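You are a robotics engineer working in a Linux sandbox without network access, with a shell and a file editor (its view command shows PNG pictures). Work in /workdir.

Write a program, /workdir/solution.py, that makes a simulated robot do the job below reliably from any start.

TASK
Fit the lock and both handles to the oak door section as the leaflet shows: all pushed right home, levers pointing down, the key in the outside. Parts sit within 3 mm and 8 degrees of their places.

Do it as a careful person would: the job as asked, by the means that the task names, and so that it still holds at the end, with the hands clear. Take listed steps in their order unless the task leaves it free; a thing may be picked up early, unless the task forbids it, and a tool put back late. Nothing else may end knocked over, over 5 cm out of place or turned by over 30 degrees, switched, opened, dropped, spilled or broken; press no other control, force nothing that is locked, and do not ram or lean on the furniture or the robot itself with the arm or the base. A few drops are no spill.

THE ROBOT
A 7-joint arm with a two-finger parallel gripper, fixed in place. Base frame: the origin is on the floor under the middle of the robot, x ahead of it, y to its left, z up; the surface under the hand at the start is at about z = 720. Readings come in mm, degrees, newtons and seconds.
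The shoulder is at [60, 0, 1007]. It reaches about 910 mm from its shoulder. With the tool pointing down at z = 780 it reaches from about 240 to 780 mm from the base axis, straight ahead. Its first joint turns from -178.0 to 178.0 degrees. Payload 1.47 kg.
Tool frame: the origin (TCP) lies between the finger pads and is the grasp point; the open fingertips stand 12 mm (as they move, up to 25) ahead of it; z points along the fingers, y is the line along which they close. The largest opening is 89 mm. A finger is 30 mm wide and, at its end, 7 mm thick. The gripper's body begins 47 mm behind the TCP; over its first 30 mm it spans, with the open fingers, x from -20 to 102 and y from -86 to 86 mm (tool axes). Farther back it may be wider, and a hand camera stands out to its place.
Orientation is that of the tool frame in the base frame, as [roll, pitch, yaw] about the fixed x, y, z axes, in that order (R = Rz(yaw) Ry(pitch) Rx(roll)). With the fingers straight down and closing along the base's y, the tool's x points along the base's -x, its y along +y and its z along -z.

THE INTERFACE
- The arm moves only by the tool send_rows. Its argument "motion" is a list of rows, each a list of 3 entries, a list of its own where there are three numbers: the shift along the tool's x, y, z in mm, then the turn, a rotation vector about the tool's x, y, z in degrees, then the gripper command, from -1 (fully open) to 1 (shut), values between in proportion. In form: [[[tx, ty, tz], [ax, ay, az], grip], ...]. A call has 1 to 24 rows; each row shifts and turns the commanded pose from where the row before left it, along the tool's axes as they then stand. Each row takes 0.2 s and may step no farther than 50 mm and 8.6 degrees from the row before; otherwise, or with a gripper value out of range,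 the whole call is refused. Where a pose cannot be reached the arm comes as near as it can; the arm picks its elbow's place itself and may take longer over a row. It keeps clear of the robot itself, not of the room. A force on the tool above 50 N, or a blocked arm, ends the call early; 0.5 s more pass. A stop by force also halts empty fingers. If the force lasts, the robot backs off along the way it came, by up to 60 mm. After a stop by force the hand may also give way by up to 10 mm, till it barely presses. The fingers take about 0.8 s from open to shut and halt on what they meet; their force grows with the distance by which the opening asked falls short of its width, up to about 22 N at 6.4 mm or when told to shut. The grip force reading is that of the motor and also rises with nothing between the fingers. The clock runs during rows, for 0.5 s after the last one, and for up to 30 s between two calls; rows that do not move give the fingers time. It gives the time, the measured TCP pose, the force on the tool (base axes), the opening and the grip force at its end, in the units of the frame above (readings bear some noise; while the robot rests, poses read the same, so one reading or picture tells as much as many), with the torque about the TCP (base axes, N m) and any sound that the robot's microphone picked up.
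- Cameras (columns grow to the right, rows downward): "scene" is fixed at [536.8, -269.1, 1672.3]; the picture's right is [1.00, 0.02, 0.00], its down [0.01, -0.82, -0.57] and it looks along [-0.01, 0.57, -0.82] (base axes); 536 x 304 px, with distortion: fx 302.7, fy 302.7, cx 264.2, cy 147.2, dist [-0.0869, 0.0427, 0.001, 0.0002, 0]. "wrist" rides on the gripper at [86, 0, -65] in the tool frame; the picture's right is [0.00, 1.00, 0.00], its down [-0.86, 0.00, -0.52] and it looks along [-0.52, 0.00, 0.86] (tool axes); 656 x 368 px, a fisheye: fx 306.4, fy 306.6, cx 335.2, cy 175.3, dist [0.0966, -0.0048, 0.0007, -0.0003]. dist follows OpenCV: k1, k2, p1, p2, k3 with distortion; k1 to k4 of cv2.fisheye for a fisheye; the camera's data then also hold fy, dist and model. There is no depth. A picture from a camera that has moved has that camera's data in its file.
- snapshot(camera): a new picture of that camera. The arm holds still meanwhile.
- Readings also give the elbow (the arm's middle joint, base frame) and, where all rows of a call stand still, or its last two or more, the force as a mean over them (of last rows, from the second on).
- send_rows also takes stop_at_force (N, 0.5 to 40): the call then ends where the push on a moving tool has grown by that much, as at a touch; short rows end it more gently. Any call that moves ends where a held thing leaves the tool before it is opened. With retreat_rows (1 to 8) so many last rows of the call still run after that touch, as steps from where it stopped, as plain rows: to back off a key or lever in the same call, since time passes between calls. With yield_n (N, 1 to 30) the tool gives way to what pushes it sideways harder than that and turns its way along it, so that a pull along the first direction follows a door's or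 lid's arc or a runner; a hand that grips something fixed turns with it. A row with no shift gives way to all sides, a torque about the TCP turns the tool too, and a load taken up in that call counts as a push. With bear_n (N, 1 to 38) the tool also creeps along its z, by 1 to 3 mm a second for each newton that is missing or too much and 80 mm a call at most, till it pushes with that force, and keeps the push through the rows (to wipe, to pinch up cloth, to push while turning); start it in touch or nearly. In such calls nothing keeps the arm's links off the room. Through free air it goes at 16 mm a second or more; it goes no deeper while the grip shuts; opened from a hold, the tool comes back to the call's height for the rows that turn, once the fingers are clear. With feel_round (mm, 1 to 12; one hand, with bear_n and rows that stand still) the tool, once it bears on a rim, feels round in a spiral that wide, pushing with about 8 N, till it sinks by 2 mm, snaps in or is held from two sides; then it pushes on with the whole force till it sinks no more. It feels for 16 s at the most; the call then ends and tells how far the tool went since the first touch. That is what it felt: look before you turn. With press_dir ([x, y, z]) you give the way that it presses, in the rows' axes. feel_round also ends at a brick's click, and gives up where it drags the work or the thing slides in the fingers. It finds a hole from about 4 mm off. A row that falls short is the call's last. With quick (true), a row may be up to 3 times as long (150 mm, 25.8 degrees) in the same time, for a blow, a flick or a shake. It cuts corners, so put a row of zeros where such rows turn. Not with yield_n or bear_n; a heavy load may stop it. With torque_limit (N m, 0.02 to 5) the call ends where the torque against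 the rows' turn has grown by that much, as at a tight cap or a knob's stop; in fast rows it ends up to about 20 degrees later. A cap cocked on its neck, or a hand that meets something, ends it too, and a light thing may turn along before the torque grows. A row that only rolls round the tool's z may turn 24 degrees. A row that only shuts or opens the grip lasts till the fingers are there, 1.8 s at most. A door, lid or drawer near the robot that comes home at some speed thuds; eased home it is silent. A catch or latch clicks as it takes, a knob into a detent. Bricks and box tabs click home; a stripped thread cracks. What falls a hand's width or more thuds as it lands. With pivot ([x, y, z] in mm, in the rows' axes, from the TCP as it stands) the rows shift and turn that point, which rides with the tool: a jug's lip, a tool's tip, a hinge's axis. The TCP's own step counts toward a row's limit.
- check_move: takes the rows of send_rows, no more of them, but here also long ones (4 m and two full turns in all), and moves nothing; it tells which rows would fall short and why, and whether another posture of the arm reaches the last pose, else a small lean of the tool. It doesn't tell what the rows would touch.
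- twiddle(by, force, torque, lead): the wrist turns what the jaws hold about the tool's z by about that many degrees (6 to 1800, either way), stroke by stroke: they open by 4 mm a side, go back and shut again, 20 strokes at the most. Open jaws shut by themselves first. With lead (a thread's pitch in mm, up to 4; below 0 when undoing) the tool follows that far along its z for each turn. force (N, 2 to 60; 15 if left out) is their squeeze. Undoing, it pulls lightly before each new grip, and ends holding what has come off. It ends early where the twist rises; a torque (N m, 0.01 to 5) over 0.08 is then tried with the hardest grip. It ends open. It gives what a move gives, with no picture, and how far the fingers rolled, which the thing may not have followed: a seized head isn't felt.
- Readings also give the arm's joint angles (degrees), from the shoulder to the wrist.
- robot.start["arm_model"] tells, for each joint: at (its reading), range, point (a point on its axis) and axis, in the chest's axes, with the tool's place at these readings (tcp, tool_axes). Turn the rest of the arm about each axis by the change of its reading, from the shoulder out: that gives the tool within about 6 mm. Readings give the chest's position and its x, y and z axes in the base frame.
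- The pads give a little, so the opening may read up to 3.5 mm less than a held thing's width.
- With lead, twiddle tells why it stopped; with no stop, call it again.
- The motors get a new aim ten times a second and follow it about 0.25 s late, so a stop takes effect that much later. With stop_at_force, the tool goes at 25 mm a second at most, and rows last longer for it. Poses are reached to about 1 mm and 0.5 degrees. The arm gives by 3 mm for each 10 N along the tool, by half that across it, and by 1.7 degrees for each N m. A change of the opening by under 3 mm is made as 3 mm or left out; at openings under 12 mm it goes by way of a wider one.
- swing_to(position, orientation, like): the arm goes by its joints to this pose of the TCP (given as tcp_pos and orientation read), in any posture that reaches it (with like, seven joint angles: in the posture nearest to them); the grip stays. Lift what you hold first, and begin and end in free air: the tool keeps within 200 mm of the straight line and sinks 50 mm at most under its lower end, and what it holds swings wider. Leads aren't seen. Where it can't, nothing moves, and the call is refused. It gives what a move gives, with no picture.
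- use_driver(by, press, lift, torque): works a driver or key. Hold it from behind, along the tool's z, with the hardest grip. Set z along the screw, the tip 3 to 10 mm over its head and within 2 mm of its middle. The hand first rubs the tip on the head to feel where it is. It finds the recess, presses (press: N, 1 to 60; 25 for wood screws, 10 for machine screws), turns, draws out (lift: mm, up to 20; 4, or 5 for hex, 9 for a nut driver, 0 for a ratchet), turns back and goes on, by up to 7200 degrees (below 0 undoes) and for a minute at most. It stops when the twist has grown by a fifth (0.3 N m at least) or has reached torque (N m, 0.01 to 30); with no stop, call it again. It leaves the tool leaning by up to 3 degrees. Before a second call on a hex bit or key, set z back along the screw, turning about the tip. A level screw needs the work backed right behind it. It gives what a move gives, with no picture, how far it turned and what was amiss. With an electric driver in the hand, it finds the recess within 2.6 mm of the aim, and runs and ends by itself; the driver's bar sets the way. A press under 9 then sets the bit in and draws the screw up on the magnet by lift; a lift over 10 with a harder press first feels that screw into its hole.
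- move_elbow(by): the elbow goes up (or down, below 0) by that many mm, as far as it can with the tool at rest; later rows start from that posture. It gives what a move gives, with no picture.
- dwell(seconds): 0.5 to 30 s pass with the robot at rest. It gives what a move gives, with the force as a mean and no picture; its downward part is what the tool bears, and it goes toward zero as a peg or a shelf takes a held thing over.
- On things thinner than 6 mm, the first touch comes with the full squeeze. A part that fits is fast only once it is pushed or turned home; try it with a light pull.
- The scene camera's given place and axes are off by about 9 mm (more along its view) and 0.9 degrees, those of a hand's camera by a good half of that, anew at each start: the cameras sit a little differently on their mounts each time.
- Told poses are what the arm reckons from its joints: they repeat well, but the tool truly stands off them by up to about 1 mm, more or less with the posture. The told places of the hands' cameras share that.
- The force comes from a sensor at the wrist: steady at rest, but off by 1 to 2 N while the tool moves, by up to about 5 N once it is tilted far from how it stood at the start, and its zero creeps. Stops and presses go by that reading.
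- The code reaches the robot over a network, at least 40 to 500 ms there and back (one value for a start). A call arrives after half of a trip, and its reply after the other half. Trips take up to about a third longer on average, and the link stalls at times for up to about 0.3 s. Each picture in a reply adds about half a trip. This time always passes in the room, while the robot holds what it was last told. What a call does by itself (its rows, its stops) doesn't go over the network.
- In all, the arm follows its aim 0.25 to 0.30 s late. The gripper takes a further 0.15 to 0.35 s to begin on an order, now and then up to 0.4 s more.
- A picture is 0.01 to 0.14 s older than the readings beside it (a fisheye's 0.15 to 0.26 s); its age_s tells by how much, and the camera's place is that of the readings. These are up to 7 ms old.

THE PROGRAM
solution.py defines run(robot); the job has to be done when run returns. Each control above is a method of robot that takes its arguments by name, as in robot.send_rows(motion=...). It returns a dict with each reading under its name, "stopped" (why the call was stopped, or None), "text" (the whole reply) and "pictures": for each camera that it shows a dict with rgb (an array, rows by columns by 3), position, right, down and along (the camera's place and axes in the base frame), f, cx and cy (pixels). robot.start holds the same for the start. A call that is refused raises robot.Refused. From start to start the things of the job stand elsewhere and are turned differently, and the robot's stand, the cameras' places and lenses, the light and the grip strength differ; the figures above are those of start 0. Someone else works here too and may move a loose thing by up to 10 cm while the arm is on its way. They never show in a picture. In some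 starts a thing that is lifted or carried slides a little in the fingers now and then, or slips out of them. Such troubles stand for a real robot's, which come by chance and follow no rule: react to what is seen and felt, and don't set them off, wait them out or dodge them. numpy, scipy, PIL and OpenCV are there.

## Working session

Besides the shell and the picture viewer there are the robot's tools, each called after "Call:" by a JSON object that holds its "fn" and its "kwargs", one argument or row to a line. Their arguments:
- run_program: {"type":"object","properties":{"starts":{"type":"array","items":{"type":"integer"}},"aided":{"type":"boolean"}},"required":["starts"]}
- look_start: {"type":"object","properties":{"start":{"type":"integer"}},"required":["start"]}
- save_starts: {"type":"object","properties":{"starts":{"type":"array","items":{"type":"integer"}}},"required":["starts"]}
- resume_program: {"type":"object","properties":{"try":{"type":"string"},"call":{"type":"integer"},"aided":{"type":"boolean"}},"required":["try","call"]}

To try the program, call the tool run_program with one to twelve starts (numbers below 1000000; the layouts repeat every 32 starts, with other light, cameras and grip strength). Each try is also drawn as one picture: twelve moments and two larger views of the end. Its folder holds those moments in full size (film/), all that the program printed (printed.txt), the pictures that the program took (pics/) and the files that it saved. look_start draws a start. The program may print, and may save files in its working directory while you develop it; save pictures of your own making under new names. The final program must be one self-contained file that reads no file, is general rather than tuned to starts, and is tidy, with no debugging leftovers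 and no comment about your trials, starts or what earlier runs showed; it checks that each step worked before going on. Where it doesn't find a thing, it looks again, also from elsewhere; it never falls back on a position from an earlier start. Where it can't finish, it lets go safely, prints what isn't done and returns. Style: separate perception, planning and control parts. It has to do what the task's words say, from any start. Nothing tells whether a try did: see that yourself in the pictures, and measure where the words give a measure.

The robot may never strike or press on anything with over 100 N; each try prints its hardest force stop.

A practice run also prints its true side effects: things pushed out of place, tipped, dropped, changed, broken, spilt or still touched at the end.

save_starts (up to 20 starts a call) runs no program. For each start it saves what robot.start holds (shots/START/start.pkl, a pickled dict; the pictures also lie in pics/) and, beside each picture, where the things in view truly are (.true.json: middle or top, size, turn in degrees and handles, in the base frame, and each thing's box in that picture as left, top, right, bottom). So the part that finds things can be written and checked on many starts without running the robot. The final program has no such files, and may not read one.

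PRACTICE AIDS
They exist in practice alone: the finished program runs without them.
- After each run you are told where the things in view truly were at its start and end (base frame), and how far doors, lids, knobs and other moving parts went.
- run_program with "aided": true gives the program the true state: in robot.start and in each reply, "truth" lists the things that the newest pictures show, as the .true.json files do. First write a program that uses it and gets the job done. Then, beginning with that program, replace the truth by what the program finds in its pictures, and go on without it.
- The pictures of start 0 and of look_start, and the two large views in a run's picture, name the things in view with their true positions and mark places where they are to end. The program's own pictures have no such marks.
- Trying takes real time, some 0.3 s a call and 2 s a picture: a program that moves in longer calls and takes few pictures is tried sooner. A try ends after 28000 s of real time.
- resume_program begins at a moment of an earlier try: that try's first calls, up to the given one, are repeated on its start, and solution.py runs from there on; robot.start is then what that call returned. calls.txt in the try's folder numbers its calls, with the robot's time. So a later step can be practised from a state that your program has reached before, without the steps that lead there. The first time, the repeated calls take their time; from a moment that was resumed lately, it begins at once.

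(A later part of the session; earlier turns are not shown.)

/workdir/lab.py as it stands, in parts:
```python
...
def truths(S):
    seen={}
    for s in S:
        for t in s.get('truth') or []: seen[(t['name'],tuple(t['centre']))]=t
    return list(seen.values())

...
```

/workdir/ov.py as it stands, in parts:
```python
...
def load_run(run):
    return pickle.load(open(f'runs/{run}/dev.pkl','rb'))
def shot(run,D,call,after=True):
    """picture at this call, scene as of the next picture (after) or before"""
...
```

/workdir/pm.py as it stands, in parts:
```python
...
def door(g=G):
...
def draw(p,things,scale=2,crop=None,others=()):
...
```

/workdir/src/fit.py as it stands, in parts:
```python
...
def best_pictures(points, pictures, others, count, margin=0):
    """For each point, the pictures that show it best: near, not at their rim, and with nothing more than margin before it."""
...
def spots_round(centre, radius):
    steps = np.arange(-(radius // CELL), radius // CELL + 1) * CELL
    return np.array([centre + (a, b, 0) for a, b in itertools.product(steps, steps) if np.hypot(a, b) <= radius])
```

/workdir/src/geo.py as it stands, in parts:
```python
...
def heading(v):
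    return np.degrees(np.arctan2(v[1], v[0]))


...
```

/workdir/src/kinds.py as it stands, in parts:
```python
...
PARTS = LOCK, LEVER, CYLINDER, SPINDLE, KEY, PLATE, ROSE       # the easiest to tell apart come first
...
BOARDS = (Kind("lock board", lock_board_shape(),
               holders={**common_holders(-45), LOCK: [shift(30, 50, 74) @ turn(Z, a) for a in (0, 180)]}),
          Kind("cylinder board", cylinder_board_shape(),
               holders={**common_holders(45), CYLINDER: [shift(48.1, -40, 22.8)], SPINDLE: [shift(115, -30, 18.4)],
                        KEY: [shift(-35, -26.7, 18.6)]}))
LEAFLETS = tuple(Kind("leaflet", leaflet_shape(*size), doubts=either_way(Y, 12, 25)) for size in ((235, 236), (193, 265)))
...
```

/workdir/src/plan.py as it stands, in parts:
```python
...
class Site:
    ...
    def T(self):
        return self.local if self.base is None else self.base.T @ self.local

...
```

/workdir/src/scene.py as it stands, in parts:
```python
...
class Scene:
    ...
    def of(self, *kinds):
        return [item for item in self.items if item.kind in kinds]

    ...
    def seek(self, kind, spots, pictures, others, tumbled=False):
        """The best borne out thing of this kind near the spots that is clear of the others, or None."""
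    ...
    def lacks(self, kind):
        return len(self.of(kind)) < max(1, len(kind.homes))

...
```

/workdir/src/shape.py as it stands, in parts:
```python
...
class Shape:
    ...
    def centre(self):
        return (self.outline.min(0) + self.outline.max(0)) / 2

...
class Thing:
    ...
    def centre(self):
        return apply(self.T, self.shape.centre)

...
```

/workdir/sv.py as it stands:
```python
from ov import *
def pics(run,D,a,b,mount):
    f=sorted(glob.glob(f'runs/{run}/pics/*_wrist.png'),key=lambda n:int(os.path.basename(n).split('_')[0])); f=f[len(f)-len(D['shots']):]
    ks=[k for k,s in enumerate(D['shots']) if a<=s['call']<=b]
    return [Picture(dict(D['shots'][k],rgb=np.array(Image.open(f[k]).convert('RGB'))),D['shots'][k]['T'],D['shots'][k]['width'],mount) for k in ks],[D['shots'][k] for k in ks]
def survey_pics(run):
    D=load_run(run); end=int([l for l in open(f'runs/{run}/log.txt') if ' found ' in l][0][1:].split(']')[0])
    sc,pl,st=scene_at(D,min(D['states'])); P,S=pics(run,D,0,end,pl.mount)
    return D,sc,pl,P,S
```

View /workdir/ov.png

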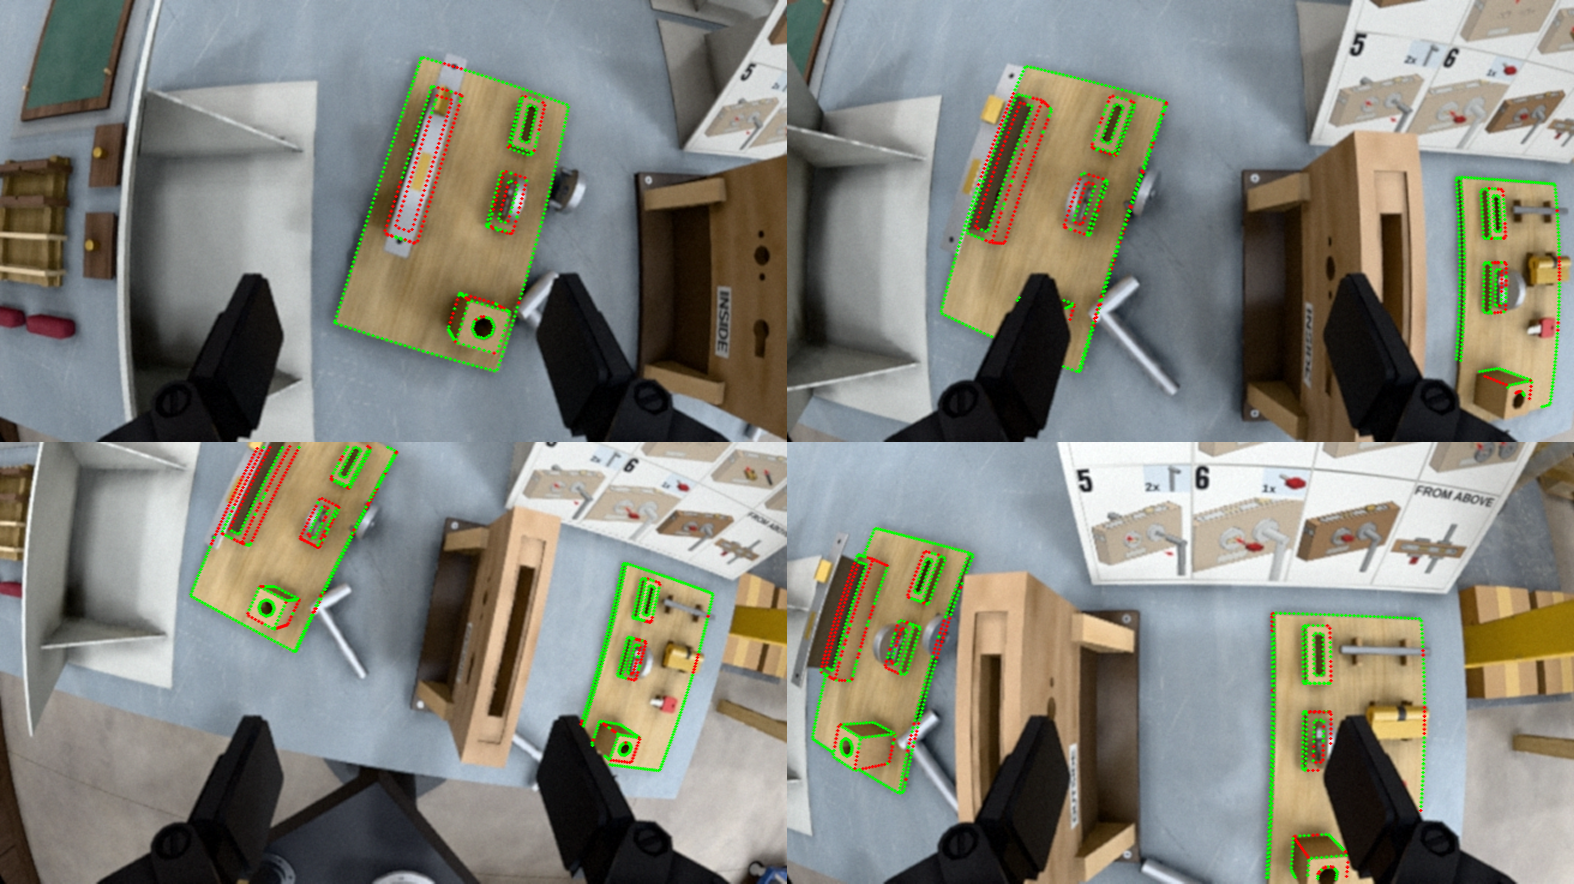

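```bash
cd /workdir; W=140 ./lg 045_start12 3555 3760 'confirm\|reg \|anchor' | head -60; echo; W=140 ./lg 045_start16 1040 1270 'confirm\|reg \|anchor' | head -50
```

```text
[3555]  review 7 lever 0.44 d1.9/0 rose 0.47 d12.5/179 lock b 0.59 d0.7/0 3s
[3555]  found rose 0.65 [101. 133.  11.] up[-0.  1. -0.] e1 6s
[3555]  inspect 4 lock0 0.62 -0.1(0.8) PROUD [] LOST [] 1s
[3555] == rose at [ 99. 237.  32.] clock 6510 cpu 461 wall 6388
[3562]  review 3 lever 0.45 d0.5/1 rose 0.41 d1.7/2 lock b 0.57 d1.1/0 rose 0.63 d0.3/1 2s
[3562]   tumbled rose 9 0.39 e94 6s
[3562]  plan HOME1 c2.9 take 15/-128 0.2 leave 33/79 1.8 sh4 3s
[3573]  held 0.43 w50.0 [ 0.1  0.4  0.2  0.2  0.  -0. ] err [ -3.  103.2  23.9]  
[3575]  held 0.50 w50.0 [ 0.1  0.3  0.1  0.3  0.  -0.1] err [ -3.1 103.6  68.7]  
[3575]  picked F [ 0.1  3.7 -1.3]
[3575]  carry HOME1 c2.4 take - leave 34/78 1.8 sh4
[3579]  held 0.51 w50.0 [-0.  -0.3 -0.1 -0.1 -0.   0.1] err [-102.1 -106.   200.4]  
[3595]   touch 0.6 None 
[3605]   touch 0.6 3.50 
[3609]  held 0.49 w50.0 [ 0.  -0.1  0.  -0.1  0.   0. ] err [-66.5 -55.6 129.4]  
[3609]   aim [-0.4 -0.3 -0.1] [-0. -0.  0.]
[3611]  held 0.49 w50.0 [ 0.1 -0.1 -0.  -0.3 -0.   0.1] err [-67.3 -75.3 128.7]  
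[3611]   aim [-0.5 -0.1 -0.2] [-0.1  0.  -0.1]
[3614]  held 0.54 w50.0 [-0.1 -0.3 -0.1 -0.2  0.   0.1] err [-101.4 -105.9  200.4]  
[3630]   touch 0.6 None 
[3647]   touch 0.6 None 
[3651]  held 0.52 w50.0 [ 0.1  0.1  0.1  0.1 -0.   0. ] err [-66.8 -55.4 129. ]  
[3651]   aim [-0.4 -0.3  0.1] [-0.1  0.1 -0. ]
[3653]  held 0.50 w50.0 [ 0.   0.  -0.  -0.1 -0.   0. ] err [-66.7 -75.2 129.7]  
[3653]   aim [-0.6 -0.1  0.2] [-0.1  0.1 -0.1]
[3656]  held 0.53 w50.0 [-0.1 -0.1 -0.1 -0.1  0.   0.1] err [-102.2 -106.6  200.2]  
[3672]   touch 0.6 None 
[3689]   touch 0.6 None 
[3693]  held 0.51 w50.0 [ 0.1  0.   0.   0.1 -0.   0. ] err [-66.5 -56.  129.7]  
[3693]   aim [-0.5 -0.4  0.1] [-0.1  0.1 -0. ]
[3695]  held 0.50 w50.0 [ 0.   0.  -0.  -0.1  0.   0. ] err [-67.5 -74.8 128.8]  
[3695]   aim [-0.7 -0.2  0. ] [-0.1  0.1 -0.1]
[3698]  held 0.53 w50.0 [-0.1 -0.   0.  -0.   0.   0. ] err [-102.5 -105.8  200.5]  
[3714]   touch 0.6 None 
[3731]   touch 0.6 None 
[3735]  held 0.52 w50.0 [ 0.1  0.   0.1  0.1 -0.  -0. ] err [-66.2 -56.  129.2]  
[3735]   aim [-0.6 -0.5 -0.1] [-0.1  0.  -0. ]
[3737]  held 0.50 w50.0 [ 0.1  0.1  0.  -0.   0.  -0. ] err [-66.6 -75.6 128.9]  
[3737]   aim [-0.5 -0.2  0. ] [-0.1  0.1 -0.1]
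[3738] SETBACK the rose doesn't stay put in the fingers
[3739]  held 0.52 w50.0 [-0.1 -0.   0.   0.1 -0.   0. ] err [-67.3 -55.7 129.3]  
[3739]  parking st[ -31. -130.   25.] c0.5 take - leave 18/-179 0.0 sh0 1s
[3744]  held 0.48 w50.0 [ 0.1  0.2  0.1  0.1 -0.   0. ] err [174.7 134.3  24.7]  
[3744]   aim [-0.  0. -0.] [-0. -0. -0.]
[3746]  held 0.45 w50.0 [0.  0.1 0.  0.  0.  0. ] err [174.9 134.    5.4]  
[3746]   aim [-0.  0. -0.] [ 0. -0.  0.]
[3748]   lead -6.0 -> 0.4 F [2.3 2.2 0.3] off [-0.  0. -0.]

[1043]  held 0.58 w50.4 [0.  0.1 0.2 0.2 0.  0.2] err [-0.1  1.4 -1.2]  
[1043]   aim [-0.3 -0.2  0.4] [-0.1  1.1 -0. ]
[1045]  held 0.58 w50.4 [ 0.   0.1  0.1  0.2 -0.   0.1] err [ 0.1  1.5 -1.4]  
[1045]   aim [-0.3 -0.2  0.3] [-0.1  1.1 -0. ]
[1048]   lead 4.0 -> 10.4 F [ 0.7  0.2 -1.2] off [-0.3 -0.2  0.3]
[1051]   touch 1.5 0.00 
[1055]  push rose 10
[1058]   slide stop 39.7 short F [ 0.8 -0.6  0.6]
[1064]   slide stop 8.1 short F [ 1.  -1.   0.4]
[1065]   press 10 moved [-0.1  8.1  0.6] left [ 0.2  2.7 -0.6]
[1071]  inspect 2 rose0 0.62 0.4(-1.2) lock0 0.65 -0.3(-0.0) cylind0 0.63 0.9(0.2) spindl0 0.47 -0.3(-0.9) keyhol0 0.54 -0.2(-0.8) PROUD [] 
[1071] == rose at [ 24. 143.  -2.] clock 1987 cpu 229 wall 2545
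[1079]  review 3 lock b 0.63 d0.3/0 rose 0.63 d0.7/5 0s
[1079]  plan HOME1 c5.3 take 36/-15 1.2 leave 54/-84 1.0 sh1 3s
[1091]  held 0.38 w50.4 [-0.2  0.1  0.1 -0.2 -0.  -0.1] err [ -0.8   0.3 -13.5]  
[1093]  held 0.49 w50.4 [ 0.2  0.2  0.7  0.3  0.  -0.1] err [ -1.2   1.  -13.6]  
[1093]  picked F [ 1.2  0.  -0.9]
[1093]  carry HOME1 c2.3 take - leave 54/-84 0.9 sh1
[1096]  held 0.31 w50.4 [ 0.   0.1  0.2  0.1  0.  -0.1] err [  0.5 -12.2  -1.2]  
[1112]   touch 0.6 None 
[1129]   touch 0.6 None 
[1133]  held 0.43 w50.4 [-0.   0.1  0.   0.2  0.  -0.1] err [  0.3 -12.4  -1.6]  
[1133]   aim [-0.7  0.1  0.1] [-0.1  0.3 -0.1]
[1135]  held 0.44 w50.4 [-0.   0.1  0.1  0.1 -0.  -0. ] err [  0.6 -12.3  -1.2]  
[1135]   aim [-0.7  0.2  0.2] [-0.1  0.2 -0.2]
[1138]  held 0.38 w50.4 [-0.1 -0.1 -0.5 -0.2  0.   0.1] err [  0.1 -11.9  -0.4]  
[1154]   touch 0.6 None 
[1171]   touch 0.6 None 
[1175]  held 0.46 w50.4 [-0. -0. -0. -0. -0.  0.] err [ -0.5 -12.1  -1.3]  
[1175]   aim [-0.6  0.2  0.3] [-0.2  0.3 -0.2]
[1177]  held 0.45 w50.4 [ 0.   0.   0.2  0.   0.  -0. ] err [ -0.1 -12.2  -1.1]  
[1177]   aim [-0.8 -0.1  0.2] [-0.1  0.2 -0.2]
[1178]   lead 57.0 -> 57.9 F [ 1.9 -1.3  0.1] off [-0.8 -0.1  0.2]
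[1180]  held 0.39 w50.4 [ 0.  -0.  -0.1  0.   0.  -0. ] err [ -0.2 -11.8  -0.8]  
[1196]   touch 0.6 None 
[1213]   touch 0.6 None 
[1217]  held 0.45 w50.4 [-0.   0.   0.1 -0.  -0.   0. ] err [  0.2 -12.5  -1.5]  
[1217]   aim [-0.8  0.3  0.2] [-0.2  0.3 -0.2]
[1219]  held 0.45 w50.4 [ 0. -0.  0.  0.  0. -0.] err [ -0.6 -12.7  -1.2]  
[1219]   aim [-0.7 -0.1 -0. ] [-0.2  0.2 -0.1]
[1222]  held 0.38 w50.4 [ 0. -0. -0.  0.  0. -0.] err [ -0.1 -11.8  -0.7]  
[1238]   touch 0.6 None 
[1255]   touch 0.6 None 
[1259]  held 0.45 w50.4 [-0.1 -0.  -0.  -0.1 -0.   0. ] err [  0.1 -12.5  -0.4]  
[1259]   aim [-0.7  0.1  0.4] [-0.2  0.3 -0.2]
[1261]  held 0.45 w50.4 [ 0. -0. -0.  0.  0. -0.] err [  0.4 -12.6  -0.7]  
[1261]   aim [-0.7  0.1  0.2] [-0.1  0.2 -0.2]
[1262] SETBACK the rose doesn't stay put in the fingers
[1263]  held 0.45 w50.4 [-0.1  0.  -0.  -0.  -0.   0. ] err [ -0.1 -12.4  -1.2]  
[1263]  parking st[ 21. 141.  25.] c2.0 take - leave 54/-128 0.6 sh0 0s
```

```bash
cd /workdir; W=150 ./lg 045_start14 0 400 'confirm\|reg \|anchor\|held\|aim' | head -50; python3 - <<'E'
from ov import *
D=load_run('045_start14'); print([s['call'] for s in D['shots']][14:50])
E
```

```text
[23]  found lock cyli leaf leaf keyh keyh cyli spin key lock leve leve rose rose 61s
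[31] survey door [ 469.5 -105.4  910.7] 0.70 lock 0.56 cyli 0.69 leaf 0.64 leaf 0.73 keyh 0.63 keyh 0.53 cyli 0.61 spin 0.59 key 0.66 lock 0.80 leve 0
[31] == lock at [-21. 295.  53.] clock 81 cpu 74 wall 447
[37]  review 3 keyhol 0.60 d1.1/3 lock 0.60 d1.4/0 lever 0.50 d3.3/2 2s
[37]  plan HOME0 c1.2 take 0/-9 0.0 leave 0/14 1.2 sh11 1s
[50]  picked F [ 0.1  0.  -4.6]
[50]  carry HOME0 c1.3 take - leave 0/14 1.3 sh11
[55] DROP lock [  1.   1. 285.]
[57]   lead 67.0 -> 74.0 F [0.5 0.2 0.1] off [-0.3  0.2  0.6]
[61] SETBACK the lock slipped from the fingers
[61] == search ['lock'] ['lock']
[75]  review 7 lock b 0.60 d1.9/0 cylind 0.69 d1.3/0 leafle 0.74 d1.4/0 keyhol 0.63 d5.2/12 lever 0.53 d2.8/2 rose 0.52 d2.6/9 rose 0.45 d5.2/14 4s
[75]   tumbled lock 82 0.45 e226 32s
[75]  found lock 0.45 [ -31. -166.   50.] up[0.6 0.6 0.4] e226 35s
[75]  inspect 4  PROUD [] LOST [] 0s
[75] == lock at [ -31. -166.   50.] clock 170 cpu 117 wall 582
[77]    stop: the force on the tool passed its limit at 63 N (the readings are from after the stop); the commanded pose is n F [ 1.8  5.3 -1.2] []
[77] SETBACK the arm was stopped on its way
[77] == lock at [ -31. -166.   50.] clock 205 cpu 117 wall 599
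[79]    stop: the force on the tool passed its limit at 56 N (the readings are from after the stop); the commanded pose is n F [-1.6  4.6  1.4] []
[79] SETBACK the arm was stopped on its way
[79] == lock at [ -31. -166.   50.] clock 209 cpu 118 wall 604
[80]    stop: the force on the tool passed its limit at 56 N (the readings are from after the stop); the commanded pose is n F [-1.1  5.5  3.2] []
[80] SETBACK the arm was stopped on its way
[80] == lock at [ -31. -166.   50.] clock 211 cpu 118 wall 607
[81]    stop: the force on the tool passed its limit at 62 N (the readings are from after the stop); the commanded pose is n F [-2.1  4.8  3.4] []
[81] SETBACK the arm was stopped on its way
[81] == lock at [ -31. -166.   50.] clock 212 cpu 119 wall 609
[82]    stop: the force on the tool passed its limit at 54 N (the readings are from after the stop); the commanded pose is n F [-3.4  4.3  4.6] []
[82] SETBACK the arm was stopped on its way
[82] == lock at [ -31. -166.   50.] clock 214 cpu 119 wall 611
[83]    stop: the force on the tool passed its limit at 67 N (the readings are from after the stop); the commanded pose is n F [-2.2  6.2  3.5] []
[83] SETBACK the arm was stopped on its way
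[83] == lock at [ -31. -166.   50.] clock 216 cpu 119 wall 613
[84]    stop: the force on the tool passed its limit at 55 N (the readings are from after the stop); the commanded pose is n F [-3.   5.   1.8] []
[84] SETBACK the arm was stopped on its way
[84] FAILED ['lock']
[85] END clock 221 cpu 119 wall 619
[31, 33, 35, 37, 41, 43, 45, 48, 50, 52, 54, 63, 65, 67, 69, 71, 73, 75]
```

```bash
cd /workdir; W=150 ./lg 045_start15 30 700 'confirm\|reg \|anchor\|held\|aim\|lead\|touch\|review\|inspect' | head -75
```

```text
[30] survey door [441.9 364.1 909.6] 0.65 lock 0.59 cyli 0.66 leaf 0.65 leaf 0.72 leve 0.52 keyh 0.59 keyh 0.57 cyli 0.61 spin 0.65 key 0.74 lock 0.63
[30] == lock at [121. 332.  46.] clock 68 cpu 74 wall 441
[36]  plan st[136. 250.  80.] c5.1 take 5/-81 0.0 leave 7/-23 0.0 sh0 1s
[53]  picked F [ 0.1  0.6 -4.6]
[53]  carry st[134. 251.  83.] c0.0 take - leave 0/-23 0.0 sh0
[58] DROP lock [134. 252. 132.]
[64] SETBACK the lock slipped from the fingers
[64] == search ['lock'] ['lock']
[73]  found lock 0.53 [132. 314.  14.] up[-0.  -1.   0.2] e2 2s
[73] == lock at [132. 314.  14.] clock 147 cpu 82 wall 515
[81]  plan NONE 0s
[81]  clearing NONE 0s
[81] SETBACK the fingers had no room at the lock
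[81] == lock at [135. 315.   9.] clock 171 cpu 83 wall 534
[89]  plan NONE 0s
[89]  clearing NONE 0s
[89]  nudge lock 1 [133. 313.  15.]
[95]   press 4 moved [ -0.3   0.3 -10.6] left [0.  0.  0.8]
[98]  nudged [ 77. 369.  15.] 2s
[98] SETBACK the fingers had no room at the lock
[98] == lock at [ 77. 369.  15.] clock 216 cpu 86 wall 570
[107] == search ['lock'] ['lock']
[117]  found lock 0.60 [134. 314.  13.] up[ 0.  -1.  -0.1] e2 3s
[117] SETBACK something is not where it was
[117] == lock at [134. 314.  13.] clock 244 cpu 92 wall 604
[123]  plan NONE 0s
[123]  clearing NONE 0s
[123]  nudge lock 0 [133. 314.  15.]
[127]   press 4 moved [-0.  -0.4 -9.7] left [0.3 0.4 0.4]
[130]  nudged [ 76. 370.  15.] 0s
[130] SETBACK the fingers had no room at the lock
[130] == lock at [ 76. 370.  15.] clock 282 cpu 94 wall 634
[139] == search ['lock'] ['lock']
[147]  found lock 0.65 [133. 314.  14.] up[-0.  -1.  -0.1] e1 3s
[147] SETBACK something is not where it was
[147] == lock at [133. 314.  14.] clock 313 cpu 100 wall 676
[153]  plan NONE 0s
[153]  clearing NONE 0s
[153]  nudge lock 0 [134. 315.  14.]
[158]   press 4 moved [ 0.2  0.3 -9.9] left [-0.3 -0.1  0. ]
[161]  nudged [ 78. 371.  14.] 0s
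[161] SETBACK the fingers had no room at the lock
[161] == lock at [ 78. 371.  14.] clock 352 cpu 102 wall 711
[169] == search ['lock'] ['lock']
[177]  found lock 0.56 [134. 314.  14.] up[ 0.  -1.  -0.1] e1 3s
[177] SETBACK something is not where it was
[177] == lock at [134. 314.  14.] clock 381 cpu 108 wall 756
[183]  plan NONE 0s
[183]  clearing NONE 0s
[183]  nudge lock 0 [134. 314.  14.]
[187]   slide stop 2.3 short F [0.3 0.3 1.7]
[188]   press 4 moved [ 0.4 -0.2 -8.1] left [-0.2  0.7 -1.1]
[191]  nudged [ 77. 371.  14.] 1s
[191] SETBACK the fingers had no room at the lock
[191] == lock at [ 77. 371.  14.] clock 422 cpu 110 wall 792
[199] == search ['lock'] ['lock']
[207]  found lock 0.60 [133. 314.  13.] up[ 0.  -1.  -0.1] e2 3s
[207] SETBACK something is not where it was
[207] == lock at [133. 314.  13.] clock 449 cpu 116 wall 834
[213]  plan NONE 0s
[213]  clearing NONE 0s
[213]  nudge lock 0 [134. 314.  14.]
[217]   press 4 moved [ 0.5  0.1 -9.8] left [ 0.1 -0.6 -0.3]
[220]  nudged [ 77. 371.  14.] 0s
[220] SETBACK the fingers had no room at the lock
[220] == lock at [ 77. 371.  14.] clock 487 cpu 117 wall 874
[228] == search ['lock'] ['lock']
[236]  found lock 0.57 [133. 313.  13.] up[ 0.  -1.  -0.1] e2 2s
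[236] SETBACK something is not where it was
[236] == lock at [133. 313.  13.] clock 514 cpu 122 wall 916
[242]  plan NONE 0s
[242]  clearing NONE 0s
[242]  nudge lock 0 [134. 314.  16.]
[246]   press 4 moved [  0.   -0.2 -10.4] left [0.4 0.1 1.3]
[249]  nudged [ 78. 370.  15.] 0s
```

```bash
cd /workdir; python3 ov.py 045_start14 54 63 69 75 cols=2 scale=1; cp ov.png a.png; python3 - <<'E'
from ov import *
D=load_run('045_start15'); print([s['call'] for s in D['shots']][14:50])
E
python3 ov.py 045_start15 77 79 81 89 cols=2 scale=1; python3 -c "
import cv2,numpy as np
cv2.imwrite('ov.png',np.vstack([cv2.imread('a.png'),cv2.imread('ov.png')]))"
```

```text
[30, 32, 34, 36, 38, 40, 44, 46, 48, 51, 53, 55, 57, 67, 70, 73, 75, 77, 81, 85, 87, 89, 102, 104, 107, 111, 114, 117, 119, 121, 123, 134, 137, 139, 141, 144]Traceback (most recent call last):
  File "/workdir/ov.py", line 24, in <module>
    p,sc,part,s=shot(run,D,c,kw.get('after','1')=='1')
                ~~~~^^^^^^^^^^^^^^^^^^^^^^^^^^^^^^^^^^
  File "/workdir/ov.py", line 9, in shot
    k=[s['call'] for s in D['shots']].index(call); s=D['shots'][k]
ValueError: 79 is not in list
```

View /workdir/ov.png

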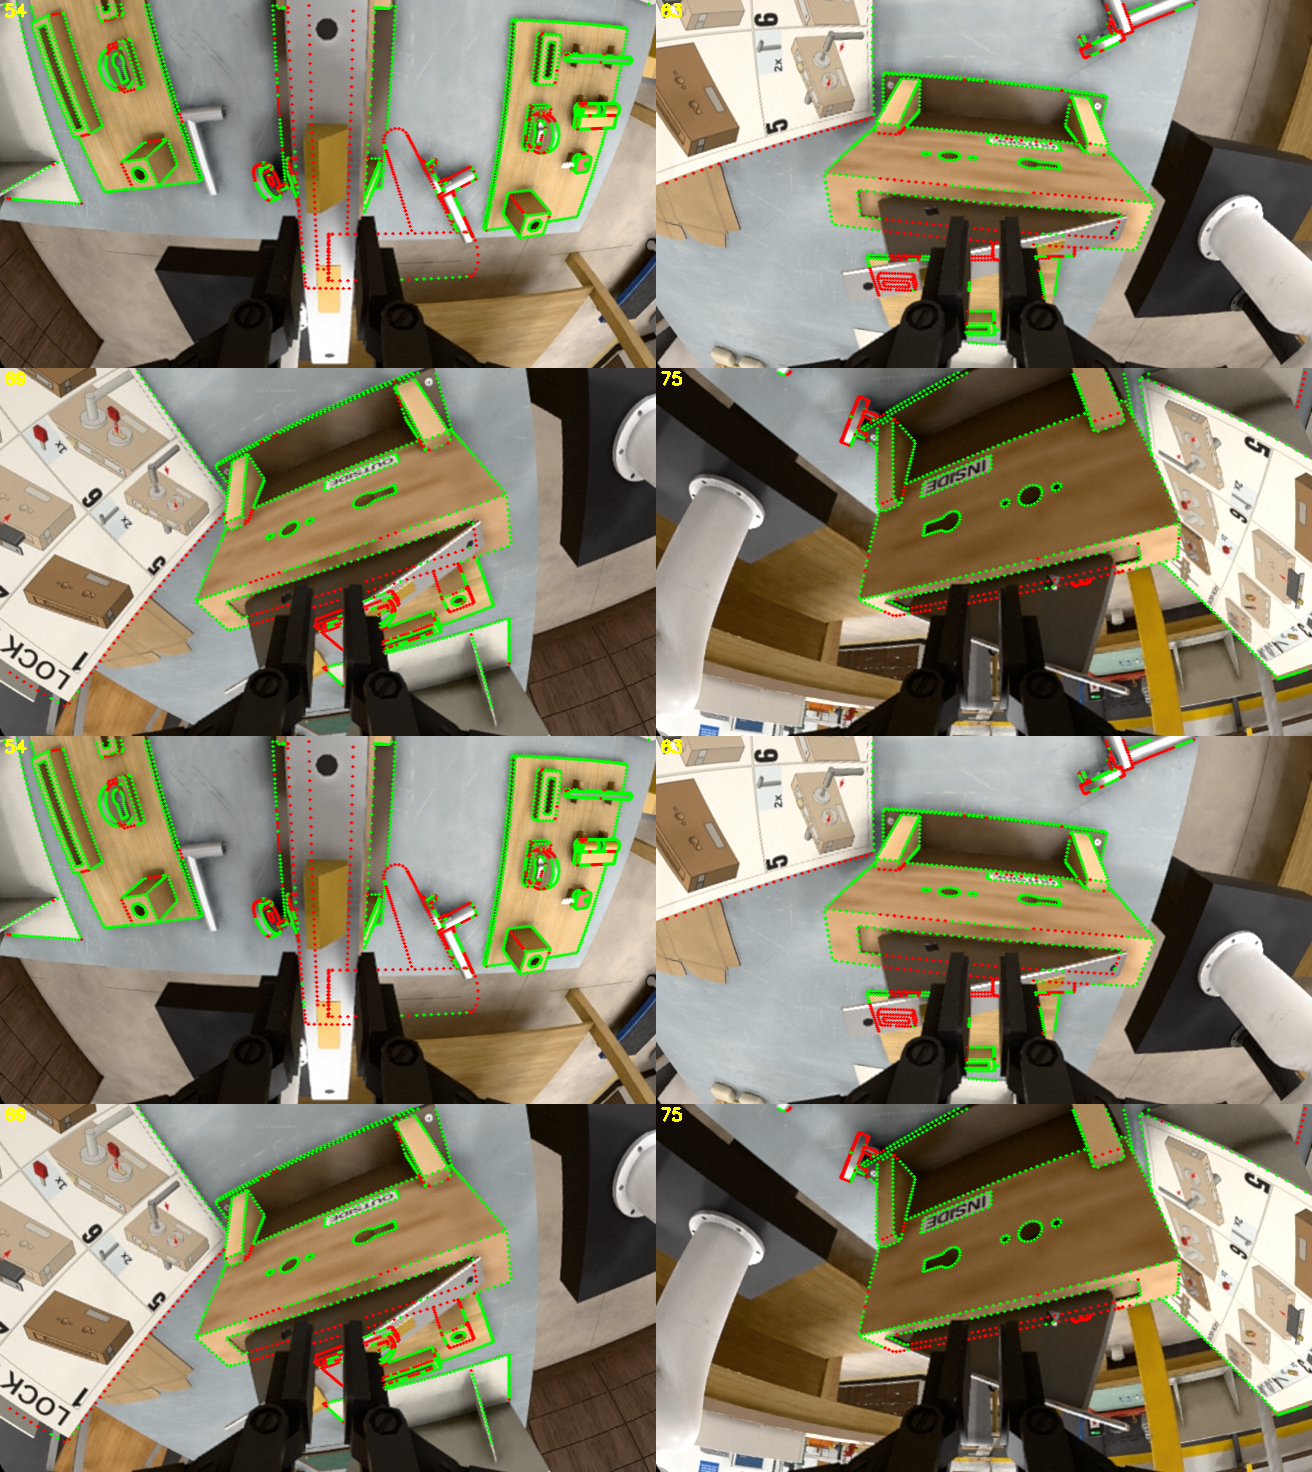

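```bash
cd /workdir; cat > mv.py <<'E'
# mv.py RUN:call RUN:call ... -> ov.png ; takes the first picture at or after the call
from ov import *
kw=dict(a.split('=') for a in sys.argv[1:] if '=' in a); ims=[]; Ds={}
for a in [a for a in sys.argv[1:] if '=' not in a]:
    run,c=a.split(':'); run=run if '_' in run else kw['r']+'_start'+run
    D=Ds.setdefault(run,None) or load_run(run); Ds[run]=D
    c=min(s['call'] for s in D['shots'] if s['call']>=int(c))
    p,sc,part,s=shot(run,D,c,kw.get('after','1')=='1')
    ims.append(draw(p,[] if 'plain' in kw else [i for i in sc.items if i.kind in PARTS or 'all' in kw],float(kw.get('scale',1)),eval(kw.get('crop','None')),others=sc.items,label=f'{run[9:]}:{c}'))
n=int(kw.get('cols',2)); ims+=[0*ims[0]]*(-len(ims)%n)
cv2.imwrite('ov.png',np.vstack([np.hstack(ims[i:i+n]) for i in range(0,len(ims),n)]))
E
for s in 13 15 18 20 21 11 17; do echo "### $s"; grep  "DROP\|FAILED\|SETBACK\|found\|Error\|nudge " runs/045_start$s/log.txt | awk '{k=$0; sub(/^[^ ]* */,"",k); k=substr(k,1,22); if(c[k]++<2) print}' | cut -c1-105 | head -24; done
```

```text
### 13
[25]  found lock cyli leaf leaf leve keyh keyh cyli spin key lock leve rose rose 54s
[53] DROP lock [  3.  68. 278.]
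[57] SETBACK the lock slipped from the fingers
[73]  found lock 0.72 [-28. 105.  14.] up[ 0.  1. -0.] e3 3s
[79]  nudge lock 0 [-27. 105.  14.]
[87] SETBACK the fingers had no room at the lock
[94]  nudge lock 1 [-35. 109.   9.]
[99] SETBACK the fingers had no room at the lock
[106]  nudge lock 2 [-30. 109.  10.]
[225] DROP cylinder [ -7. -77. 237.]
[229] SETBACK the cylinder slipped from the fingers
[243]  found cylind 0.80 [  72. -152.    8.] up[ 0.1 -0.   1. ] e3 3s
[251]  nudge cylinder 0 [  71. -151.    7.]
[278] DROP spindle [  73. -319.  270.]
[282] SETBACK the spindle slipped from the fingers
[290]  found spindl 0.67 [  73. -319.   27.] up[ 0. -0.  1.] e2 0s
[3508] FAILED ['cylinder']
[3599] DROP rose [-33. -69. 310.]
[3603] SETBACK the rose slipped from the fingers
[3617]  found rose 0.72 [-104. -121.   11.] up[ 0.  1. -0.] e2 6s
[3857] DROP lever [-157.   -2.  308.]
[3861] SETBACK the lever slipped from the fingers
[3873]  found lever 0.44 [-220. -194.   20.] up[ 0.5 -0.9  0. ] e235 37s
[3894]  found lever 0.37 [-234.   35.    5.] up[ 0.9 -0.4  0. ] e28 46s
### 15
[22]  found lock cyli leaf leaf leve keyh keyh cyli spin key lock leve rose rose 57s
[58] DROP lock [134. 252. 132.]
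[64] SETBACK the lock slipped from the fingers
[73]  found lock 0.53 [132. 314.  14.] up[-0.  -1.   0.2] e2 2s
[81] SETBACK the fingers had no room at the lock
[89]  nudge lock 1 [133. 313.  15.]
[98] SETBACK the fingers had no room at the lock
[117]  found lock 0.60 [134. 314.  13.] up[ 0.  -1.  -0.1] e2 3s
[117] SETBACK something is not where it was
[123]  nudge lock 0 [133. 314.  15.]
[147]  found lock 0.65 [133. 314.  14.] up[-0.  -1.  -0.1] e1 3s
[147] SETBACK something is not where it was
[153]  nudge lock 0 [134. 315.  14.]
[177]  found lock 0.56 [134. 314.  14.] up[ 0.  -1.  -0.1] e1 3s
[183]  nudge lock 0 [134. 314.  14.]
[207]  found lock 0.60 [133. 314.  13.] up[ 0.  -1.  -0.1] e2 3s
[213]  nudge lock 0 [134. 314.  14.]
[236]  found lock 0.57 [133. 313.  13.] up[ 0.  -1.  -0.1] e2 2s
[265]  found lock 0.63 [134. 314.  14.] up[ 0.  -1.  -0.1] e1 3s
[297]  found lock 0.63 [133. 313.  14.] up[ 0.  -1.  -0.1] e2 3s
[303]  nudge lock 0 [135. 315.  17.]
[323]  found lock 0.58 [134. 313.  13.] up[ 0.  -1.  -0.1] e2 3s
[349]  found lock lever 0.45 [-14. 105.  71.] up[-0. -0.  1.] e1 lock 0.54 [127. 349.   7.] up[-0.  -1.  
[482] DROP cylinder [-16. 107. 215.]
### 18
[25]  found lock cyli leaf leaf keyh lock keyh cyli spin key leve leve rose rose 58s
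[154] DROP cylinder [ -8. -76. 222.]
[161] SETBACK the cylinder slipped from the fingers
[175]  found cylind 0.74 [ -73. -281.   18.] up[0.3 0.  1. ] e3 3s
[223]  nudge cylinder 0 [ 18. 135.   7.]
[230] SETBACK the fingers had no room at the cylinder
[252] DROP spindle [  78. -311.  123.]
[256] SETBACK the spindle slipped from the fingers
[266]  found spindl 0.39 [  54. -306.   22.] up[0.  0.2 1. ] e10 0s
[272]  nudge spindle 0 [  50. -308.   12.]
[280] SETBACK the fingers had no room at the spindle
[420] SETBACK the cylinder is not where it was
[544]  found cylind 0.75 [ 43. 120.   7.] up[ 0.1 -0.   1. ] e1 4s
[544] SETBACK something is not where it was
[550]  nudge cylinder 0 [ 44. 120.   7.]
[575]  found cylind 0.43 [   9. -312.   30.] up[0.1 0.2 1. ] e443 0s
[575] SETBACK something is not where it was
[592]  found cylind 0.35 [  23. -359.    3.] up[ 0. -0.  1.] e489 51s
[635] FAILED ['cylinder']
[659] DROP rose [-33.  -5. 270.]
[663] SETBACK the rose slipped from the fingers
[677]  found rose 0.79 [-63. -76.  12.] up[ 0. -1.  0.] e1 5s
[847] DROP lever [-136.  -75.  298.]
[851] SETBACK the lever slipped from the fingers
### 20
[22]  found lock cyli leaf leaf keyh lock keyh cyli spin key leve leve rose rose 59s
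[52] DROP lock [  0.   0. 304.]
[56] SETBACK the lock slipped from the fingers
[70]  found lock 0.62 [ 98. 139.  16.] up[ 0.  -1.   0.2] e1 3s
[175] DROP cylinder [  -8. -352.  136.]
[179] SETBACK the cylinder slipped from the fingers
[187]  found cylind 0.64 [ -11. -336.   31.] up[ 0.1 -0.   1. ] e1 0s
[268] DROP spindle [  64. -326.  270.]
[272] SETBACK the spindle slipped from the fingers
[280]  found spindl 0.54 [ 135. -325.    0.] up[ 1.  0. -0.] e4 9s
[293] SETBACK the spindle is not where it was
[428] SETBACK the keyhole plate has moved far in the fingers
[431] SETBACK the arm was stopped on its way
[432] DROP keyhole plate [ -17. -152.  110.]
[435] SETBACK the keyhole plate slipped from the fingers
[450]  found keyhol 0.76 [ -31. -171.    3.] up[-0.  1.  0.] e2 6s
[489]  found keyhol 0.73 [ 16. -83.  11.] up[ 0.1  1.  -0.2] e1 6s
[625] DROP rose [ -85. -143.  247.]
[629] SETBACK the rose slipped from the fingers
[643]  found rose 0.46 [-102. -153.   27.] up[-0.3  0.  -1. ] e2 53s
[937] DROP lever [-122.  108.  125.]
[941] SETBACK the lever slipped from the fingers
[956]  found lever 0.55 [-106.  132.   11.] up[ 1.  0. -0.] e2 6s
[1341] DROP key [ -5. -93. 203.]
### 21
[24]  found lock cyli leaf keyh keyh cyli spin key lock leve leve rose 65s
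[58]  found leaf rose 0.48 [-179. -288.   31.] up[-0.  0.  1.] e2 14s
[110] DROP lock [-17.  18. 366.]
[114] SETBACK the lock slipped from the fingers
[126]  found lock 0.43 [  6. 109.  19.] up[ 0.1  1.  -0.1] e34 34s
[144]  found lever 0.45 [-133.  125.   30.] up[-0.2  1.   0. ] e1 59s
[144] SETBACK something is not where it was
[303] DROP cylinder [ -30. -106.  178.]
[307] SETBACK the cylinder slipped from the fingers
[321]  found cylind 0.74 [ 100. -122.    8.] up[ 0.1 -0.   1. ] e1 3s
[682] SETBACK the cylinder slipped from the fingers
[700]  found cylind 0.70 [222. 121.   8.] up[ 0.1 -0.   1. ] e1 3s
[1540]  found cylind 0.73 [214. 115.   8.] up[0.1 0.  1. ] e1 2s
[1581]  found cylind 0.69 [214. 115.   8.] up[0.1 0.  1. ] e1 2s
[1902]  found cylind 0.71 [220. 130.   8.] up[0.1 0.  1. ] e2 2s
[2489] DROP keyhole plate [  0. -33. 247.]
[2493] SETBACK the keyhole plate slipped from the fingers
[2507]  found keyhol 0.71 [ 10. -79.  11.] up[ 0.1  1.  -0.2] e1 5s
[2676] SETBACK the rose slipped from the fingers
[2685]  found rose 0.45 [177. 284.  24.] up[-0.3  0.  -0.9] e1 26s
[2706] DROP rose [-180. -289.  116.]
[2710] SETBACK the rose slipped from the fingers
[2717]  found rose 0.39 [ -13. -449.   41.] up[1.  0.2 0.1] e271 26s
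[2810]  found  37s
### 11
[25]  found lock cyli leaf keyh keyh cyli spin key lock leve leve rose rose 64s
[58]  found leaf 3s
[112] DROP lock [-42.  -5. 361.]
[116] SETBACK the lock slipped from the fingers
[128]  found lock 0.69 [  28. -114.   21.] up[0.  1.  0.1] e1 1s
[252] DROP cylinder [ -25. -108.  186.]
[256] SETBACK the cylinder slipped from the fingers
[270]  found cylind 0.78 [ -75. -204.   12.] up[0.  0.2 1. ] e2 2s
[353] DROP spindle [  21. -112.  221.]
[357] SETBACK the spindle slipped from the fingers
[371]  found spindl 0.50 [  45. -121.    2.] up[ 0. -0.  1.] e2 3s
[450] SETBACK the spindle has moved far in the fingers
[556] DROP keyhole plate [  4. 165. 173.]
[560] SETBACK the keyhole plate slipped from the fingers
[574]  found keyhol 0.72 [-27. 159.   4.] up[-0.   1.   0.1] e1 6s
[731] DROP rose [  47. -189.  225.]
[735] SETBACK the rose slipped from the fingers
[751]  found rose 0.46 [ 57. -88.  25.] up[-0.4  0.  -0.9] e1 51s
[943] SETBACK there is no free way
[972] DROP lever [-148. -131.  270.]
[976] SETBACK the lever slipped from the fingers
[988]  found lever 0.60 [-114. -212.   17.] up[-1.   0.2  0. ] e2 5s
ValueError: cannot reshape array of size 0 into shape (0)
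### 17
[23]  found lock cyli leaf leaf keyh keyh cyli spin key lock leve leve rose rose 61s
[124] DROP cylinder [-66.  42. 273.]
[128] SETBACK the cylinder slipped from the fingers
[145]  found lever 0.47 [-136. -182.   14.] up[ 1.  -0.  -0.1] e4 cylind 0.82 [-164. -137.    7.] up[0.1 
[515] SETBACK the cylinder is not where it was
[615]  found cylind 0.79 [  5. 109.   7.] up[ 0.2 -0.   1. ] e1 3s
[615] SETBACK something is not where it was
[1473] SETBACK the cylinder slipped from the fingers
[1493]  found cylind 0.76 [-45. 144.   7.] up[0.1 0.  1. ] e0 2s
[2241]  found cylind 0.72 [-38. 141.   7.] up[ 0.1 -0.   1. ] e1 2s
[2285]  found cylind 0.72 [-29. 125.   7.] up[ 0.2 -0.   1. ] e1 3s
[3472]  found cylind 0.71 [-39. 142.   7.] up[ 0.1 -0.   1. ] e0 3s
[3706]  found cylind 0.69 [-32. 140.   6.] up[0.1 0.  1. ] e1 2s
[3750] FAILED ['cylinder']
[3772] DROP rose [ 67.  10. 284.]
[3775] SETBACK the rose slipped from the fingers
[3794]  found rose 0.67 [ 43. 157.  11.] up[-0.  1. -0.] e1 5s
[3811] SETBACK the fingers did not close right on the rose
[3968]  found rose 0.47 [  57. -456.   34.] up[-0.9  0.  -0.4] e234 11s
[3968] SETBACK something is not where it was
[3979] SETBACK the rose is not where it was
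[4000] SETBACK the fingers did not close right on the rose
[4020] SETBACK the rose is not where it was
[4028]  nudge rose 3 [  53. -456.    7.]
```

```bash
cd /workdir; cat > t55.py <<'E'
from sv import *
for run in sys.argv[1:]:
    D,sc,pl,P,S=survey_pics(run); TR=truths(S); out=[]
    sc.items=[sc.door]; spots=spots_round(np.r_[sc.door.centre[:2],sc.height],700)
    for kind in BOARDS+LEAFLETS:
        b=sc.seek(kind,spots,P,sc.items); e=err(b,TR) if b else -1
        if b and e<25: sc.items.append(b)
        out.append(f"{kind.name[:4]} {b.support if b else 0:.2f} e{e:.0f}")
    for kind in BOARDS+LEAFLETS:
        b=sc.seek(kind,spots,P,sc.items); out.append(f"{b.support if b else 0:.2f}")
    print(run,' | '.join(out),[t['centre'] for t in TR if t['name']=='leaflet'],flush=True)
E
(python3 t55.py 045_start{10,11,12,13,14,15} > o1.txt 2>&1 &  python3 t55.py 045_start{16,17,18,19,20,21} > o2.txt 2>&1; wait); cat o1.txt o2.txt
```

```text
045_start10 lock 0.64 e0 | cyli 0.68 e1 | leaf 0.65 e3 | leaf 0.52 e608 | 0.14 | 0.26 | 0.51 | 0.52 [[724.0, 521.0, 853.0], [-1.0, 920.0, 838.0]]
045_start11 lock 0.64 e1 | cyli 0.65 e1 | leaf 0.75 e10 | leaf 0.43 e25 | 0.22 | 0.27 | 0.50 | 0.51 [[501.0, 455.0, 838.0], [717.0, -336.0, 853.0]]
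045_start12 lock 0.44 e0 | cyli 0.55 e1 | leaf 0.61 e7 | leaf 0.73 e5 | 0.16 | 0.29 | 0.60 | 0.54 [[748.0, 355.0, 853.0], [35.0, 743.0, 838.0]]
045_start13 lock 0.58 e2 | cyli 0.66 e2 | leaf 0.76 e3 | leaf 0.49 e9 | 0.20 | 0.30 | 0.31 | 0.36 [[818.0, -206.0, 853.0], [600.0, 551.0, 838.0]]
045_start14 lock 0.57 e1 | cyli 0.69 e1 | leaf 0.62 e2 | leaf 0.72 e6 | 0.16 | 0.26 | 0.38 | 0.35 [[500.0, 451.0, 838.0], [718.0, -325.0, 853.0]]
045_start15 lock 0.59 e2 | cyli 0.65 e1 | leaf 0.67 e1 | leaf 0.74 e4 | 0.14 | 0.18 | 0.42 | 0.40 [[782.0, 361.0, 853.0], [70.0, 779.0, 838.0]]
045_start16 lock 0.51 e1 | cyli 0.65 e1 | leaf 0.58 e5 | leaf 0.67 e4 | 0.17 | 0.24 | 0.35 | 0.43 [[550.0, 451.0, 838.0], [769.0, -343.0, 853.0]]
045_start17 lock 0.57 e0 | cyli 0.66 e1 | leaf 0.71 e2 | leaf 0.50 e438 | 0.15 | 0.23 | 0.47 | 0.50 [[839.0, 403.0, 853.0], [141.0, 779.0, 838.0]]
045_start18 lock 0.51 e1 | cyli 0.63 e2 | leaf 0.66 e1 | leaf 0.49 e5 | 0.17 | 0.26 | 0.38 | 0.41 [[550.0, 501.0, 838.0], [769.0, -241.0, 853.0]]
045_start19 lock 0.46 e3 | cyli 0.57 e1 | leaf 0.56 e5 | leaf 0.64 e6 | 0.13 | 0.21 | 0.42 | 0.31 [[858.0, 370.0, 853.0], [141.0, 779.0, 838.0]]
045_start20 lock 0.56 e1 | cyli 0.65 e1 | leaf 0.71 e1 | leaf 0.75 e5 | 0.14 | 0.27 | 0.45 | 0.43 [[788.0, 370.0, 853.0], [70.0, 779.0, 838.0]]
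045_start21 lock 0.57 e1 | cyli 0.55 e1 | leaf 0.74 e8 | leaf 0.42 e34 | 0.22 | 0.28 | 0.55 | 0.42 [[500.0, 503.0, 838.0], [732.0, -274.0, 853.0]]
```

```bash
cd /workdir; cat > t56.py <<'E'
from sv import *
rows=[]
for run in sys.argv[1:]:
    D,sc,pl,P,S=survey_pics(run); TR=truths(S)
    L=sc.of(*LEAFLETS)
    if len(L)<2: L.append(sc.seek([k for k in LEAFLETS if sc.lacks(k)][0],spots_round(np.r_[sc.door.centre[:2],sc.height],700),P,sc.items))
    b=L[1]; print(run,b.centre.round(),heading(b.T[:3,0]).round(),b.support,[(t['centre'],t['yaw']) for t in TR if t['name']=='leaflet'],'door',sc.door.centre.round(),heading(sc.door.T[:3,0]).round())
    V=best_pictures(b.centre[None],P,[sc.door],8)[0]; print(len(V))
    ims=[draw(p,[b],0.8,others=sc.items) for p in V[:2]]; ims+=[0*ims[0]]*(2-len(ims))
    s=cv2.imread(sorted(glob.glob(f'runs/{run}/pics/*_scene.png'))[0]); ims.append(cv2.resize(s,ims[0].shape[1::-1]))
    rows.append(np.hstack(ims))
cv2.imwrite('ov.png',np.vstack(rows))
E
python3 t56.py 045_start{10,17,11,21}
```

```text
045_start10 [725. 520. 853.] -45.0 0.500873577234969 [([724.0, 521.0, 853.0], -45.0), ([-1.0, 920.0, 838.0], -135.0)] door [371. 505. 815.] 45.0
1
045_start17 [ 82. 320. 847.] 130.0 0.5035806326748767 [([839.0, 403.0, 853.0], -46.0), ([141.0, 779.0, 838.0], -135.0)] door [513. 364. 815.] 45.0
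2
045_start11 [504. 434. 852.] 179.0 0.4859787093448435 [([501.0, 455.0, 838.0], 179.0), ([717.0, -336.0, 853.0], -90.0)] door [ 470. -105.  815.] -0.0
5
045_start21 [503. 483. 852.] 180.0 0.4597783270968811 [([500.0, 503.0, 838.0], 180.0), ([732.0, -274.0, 853.0], -90.0)] door [470. -55. 815.] -0.0
4
```

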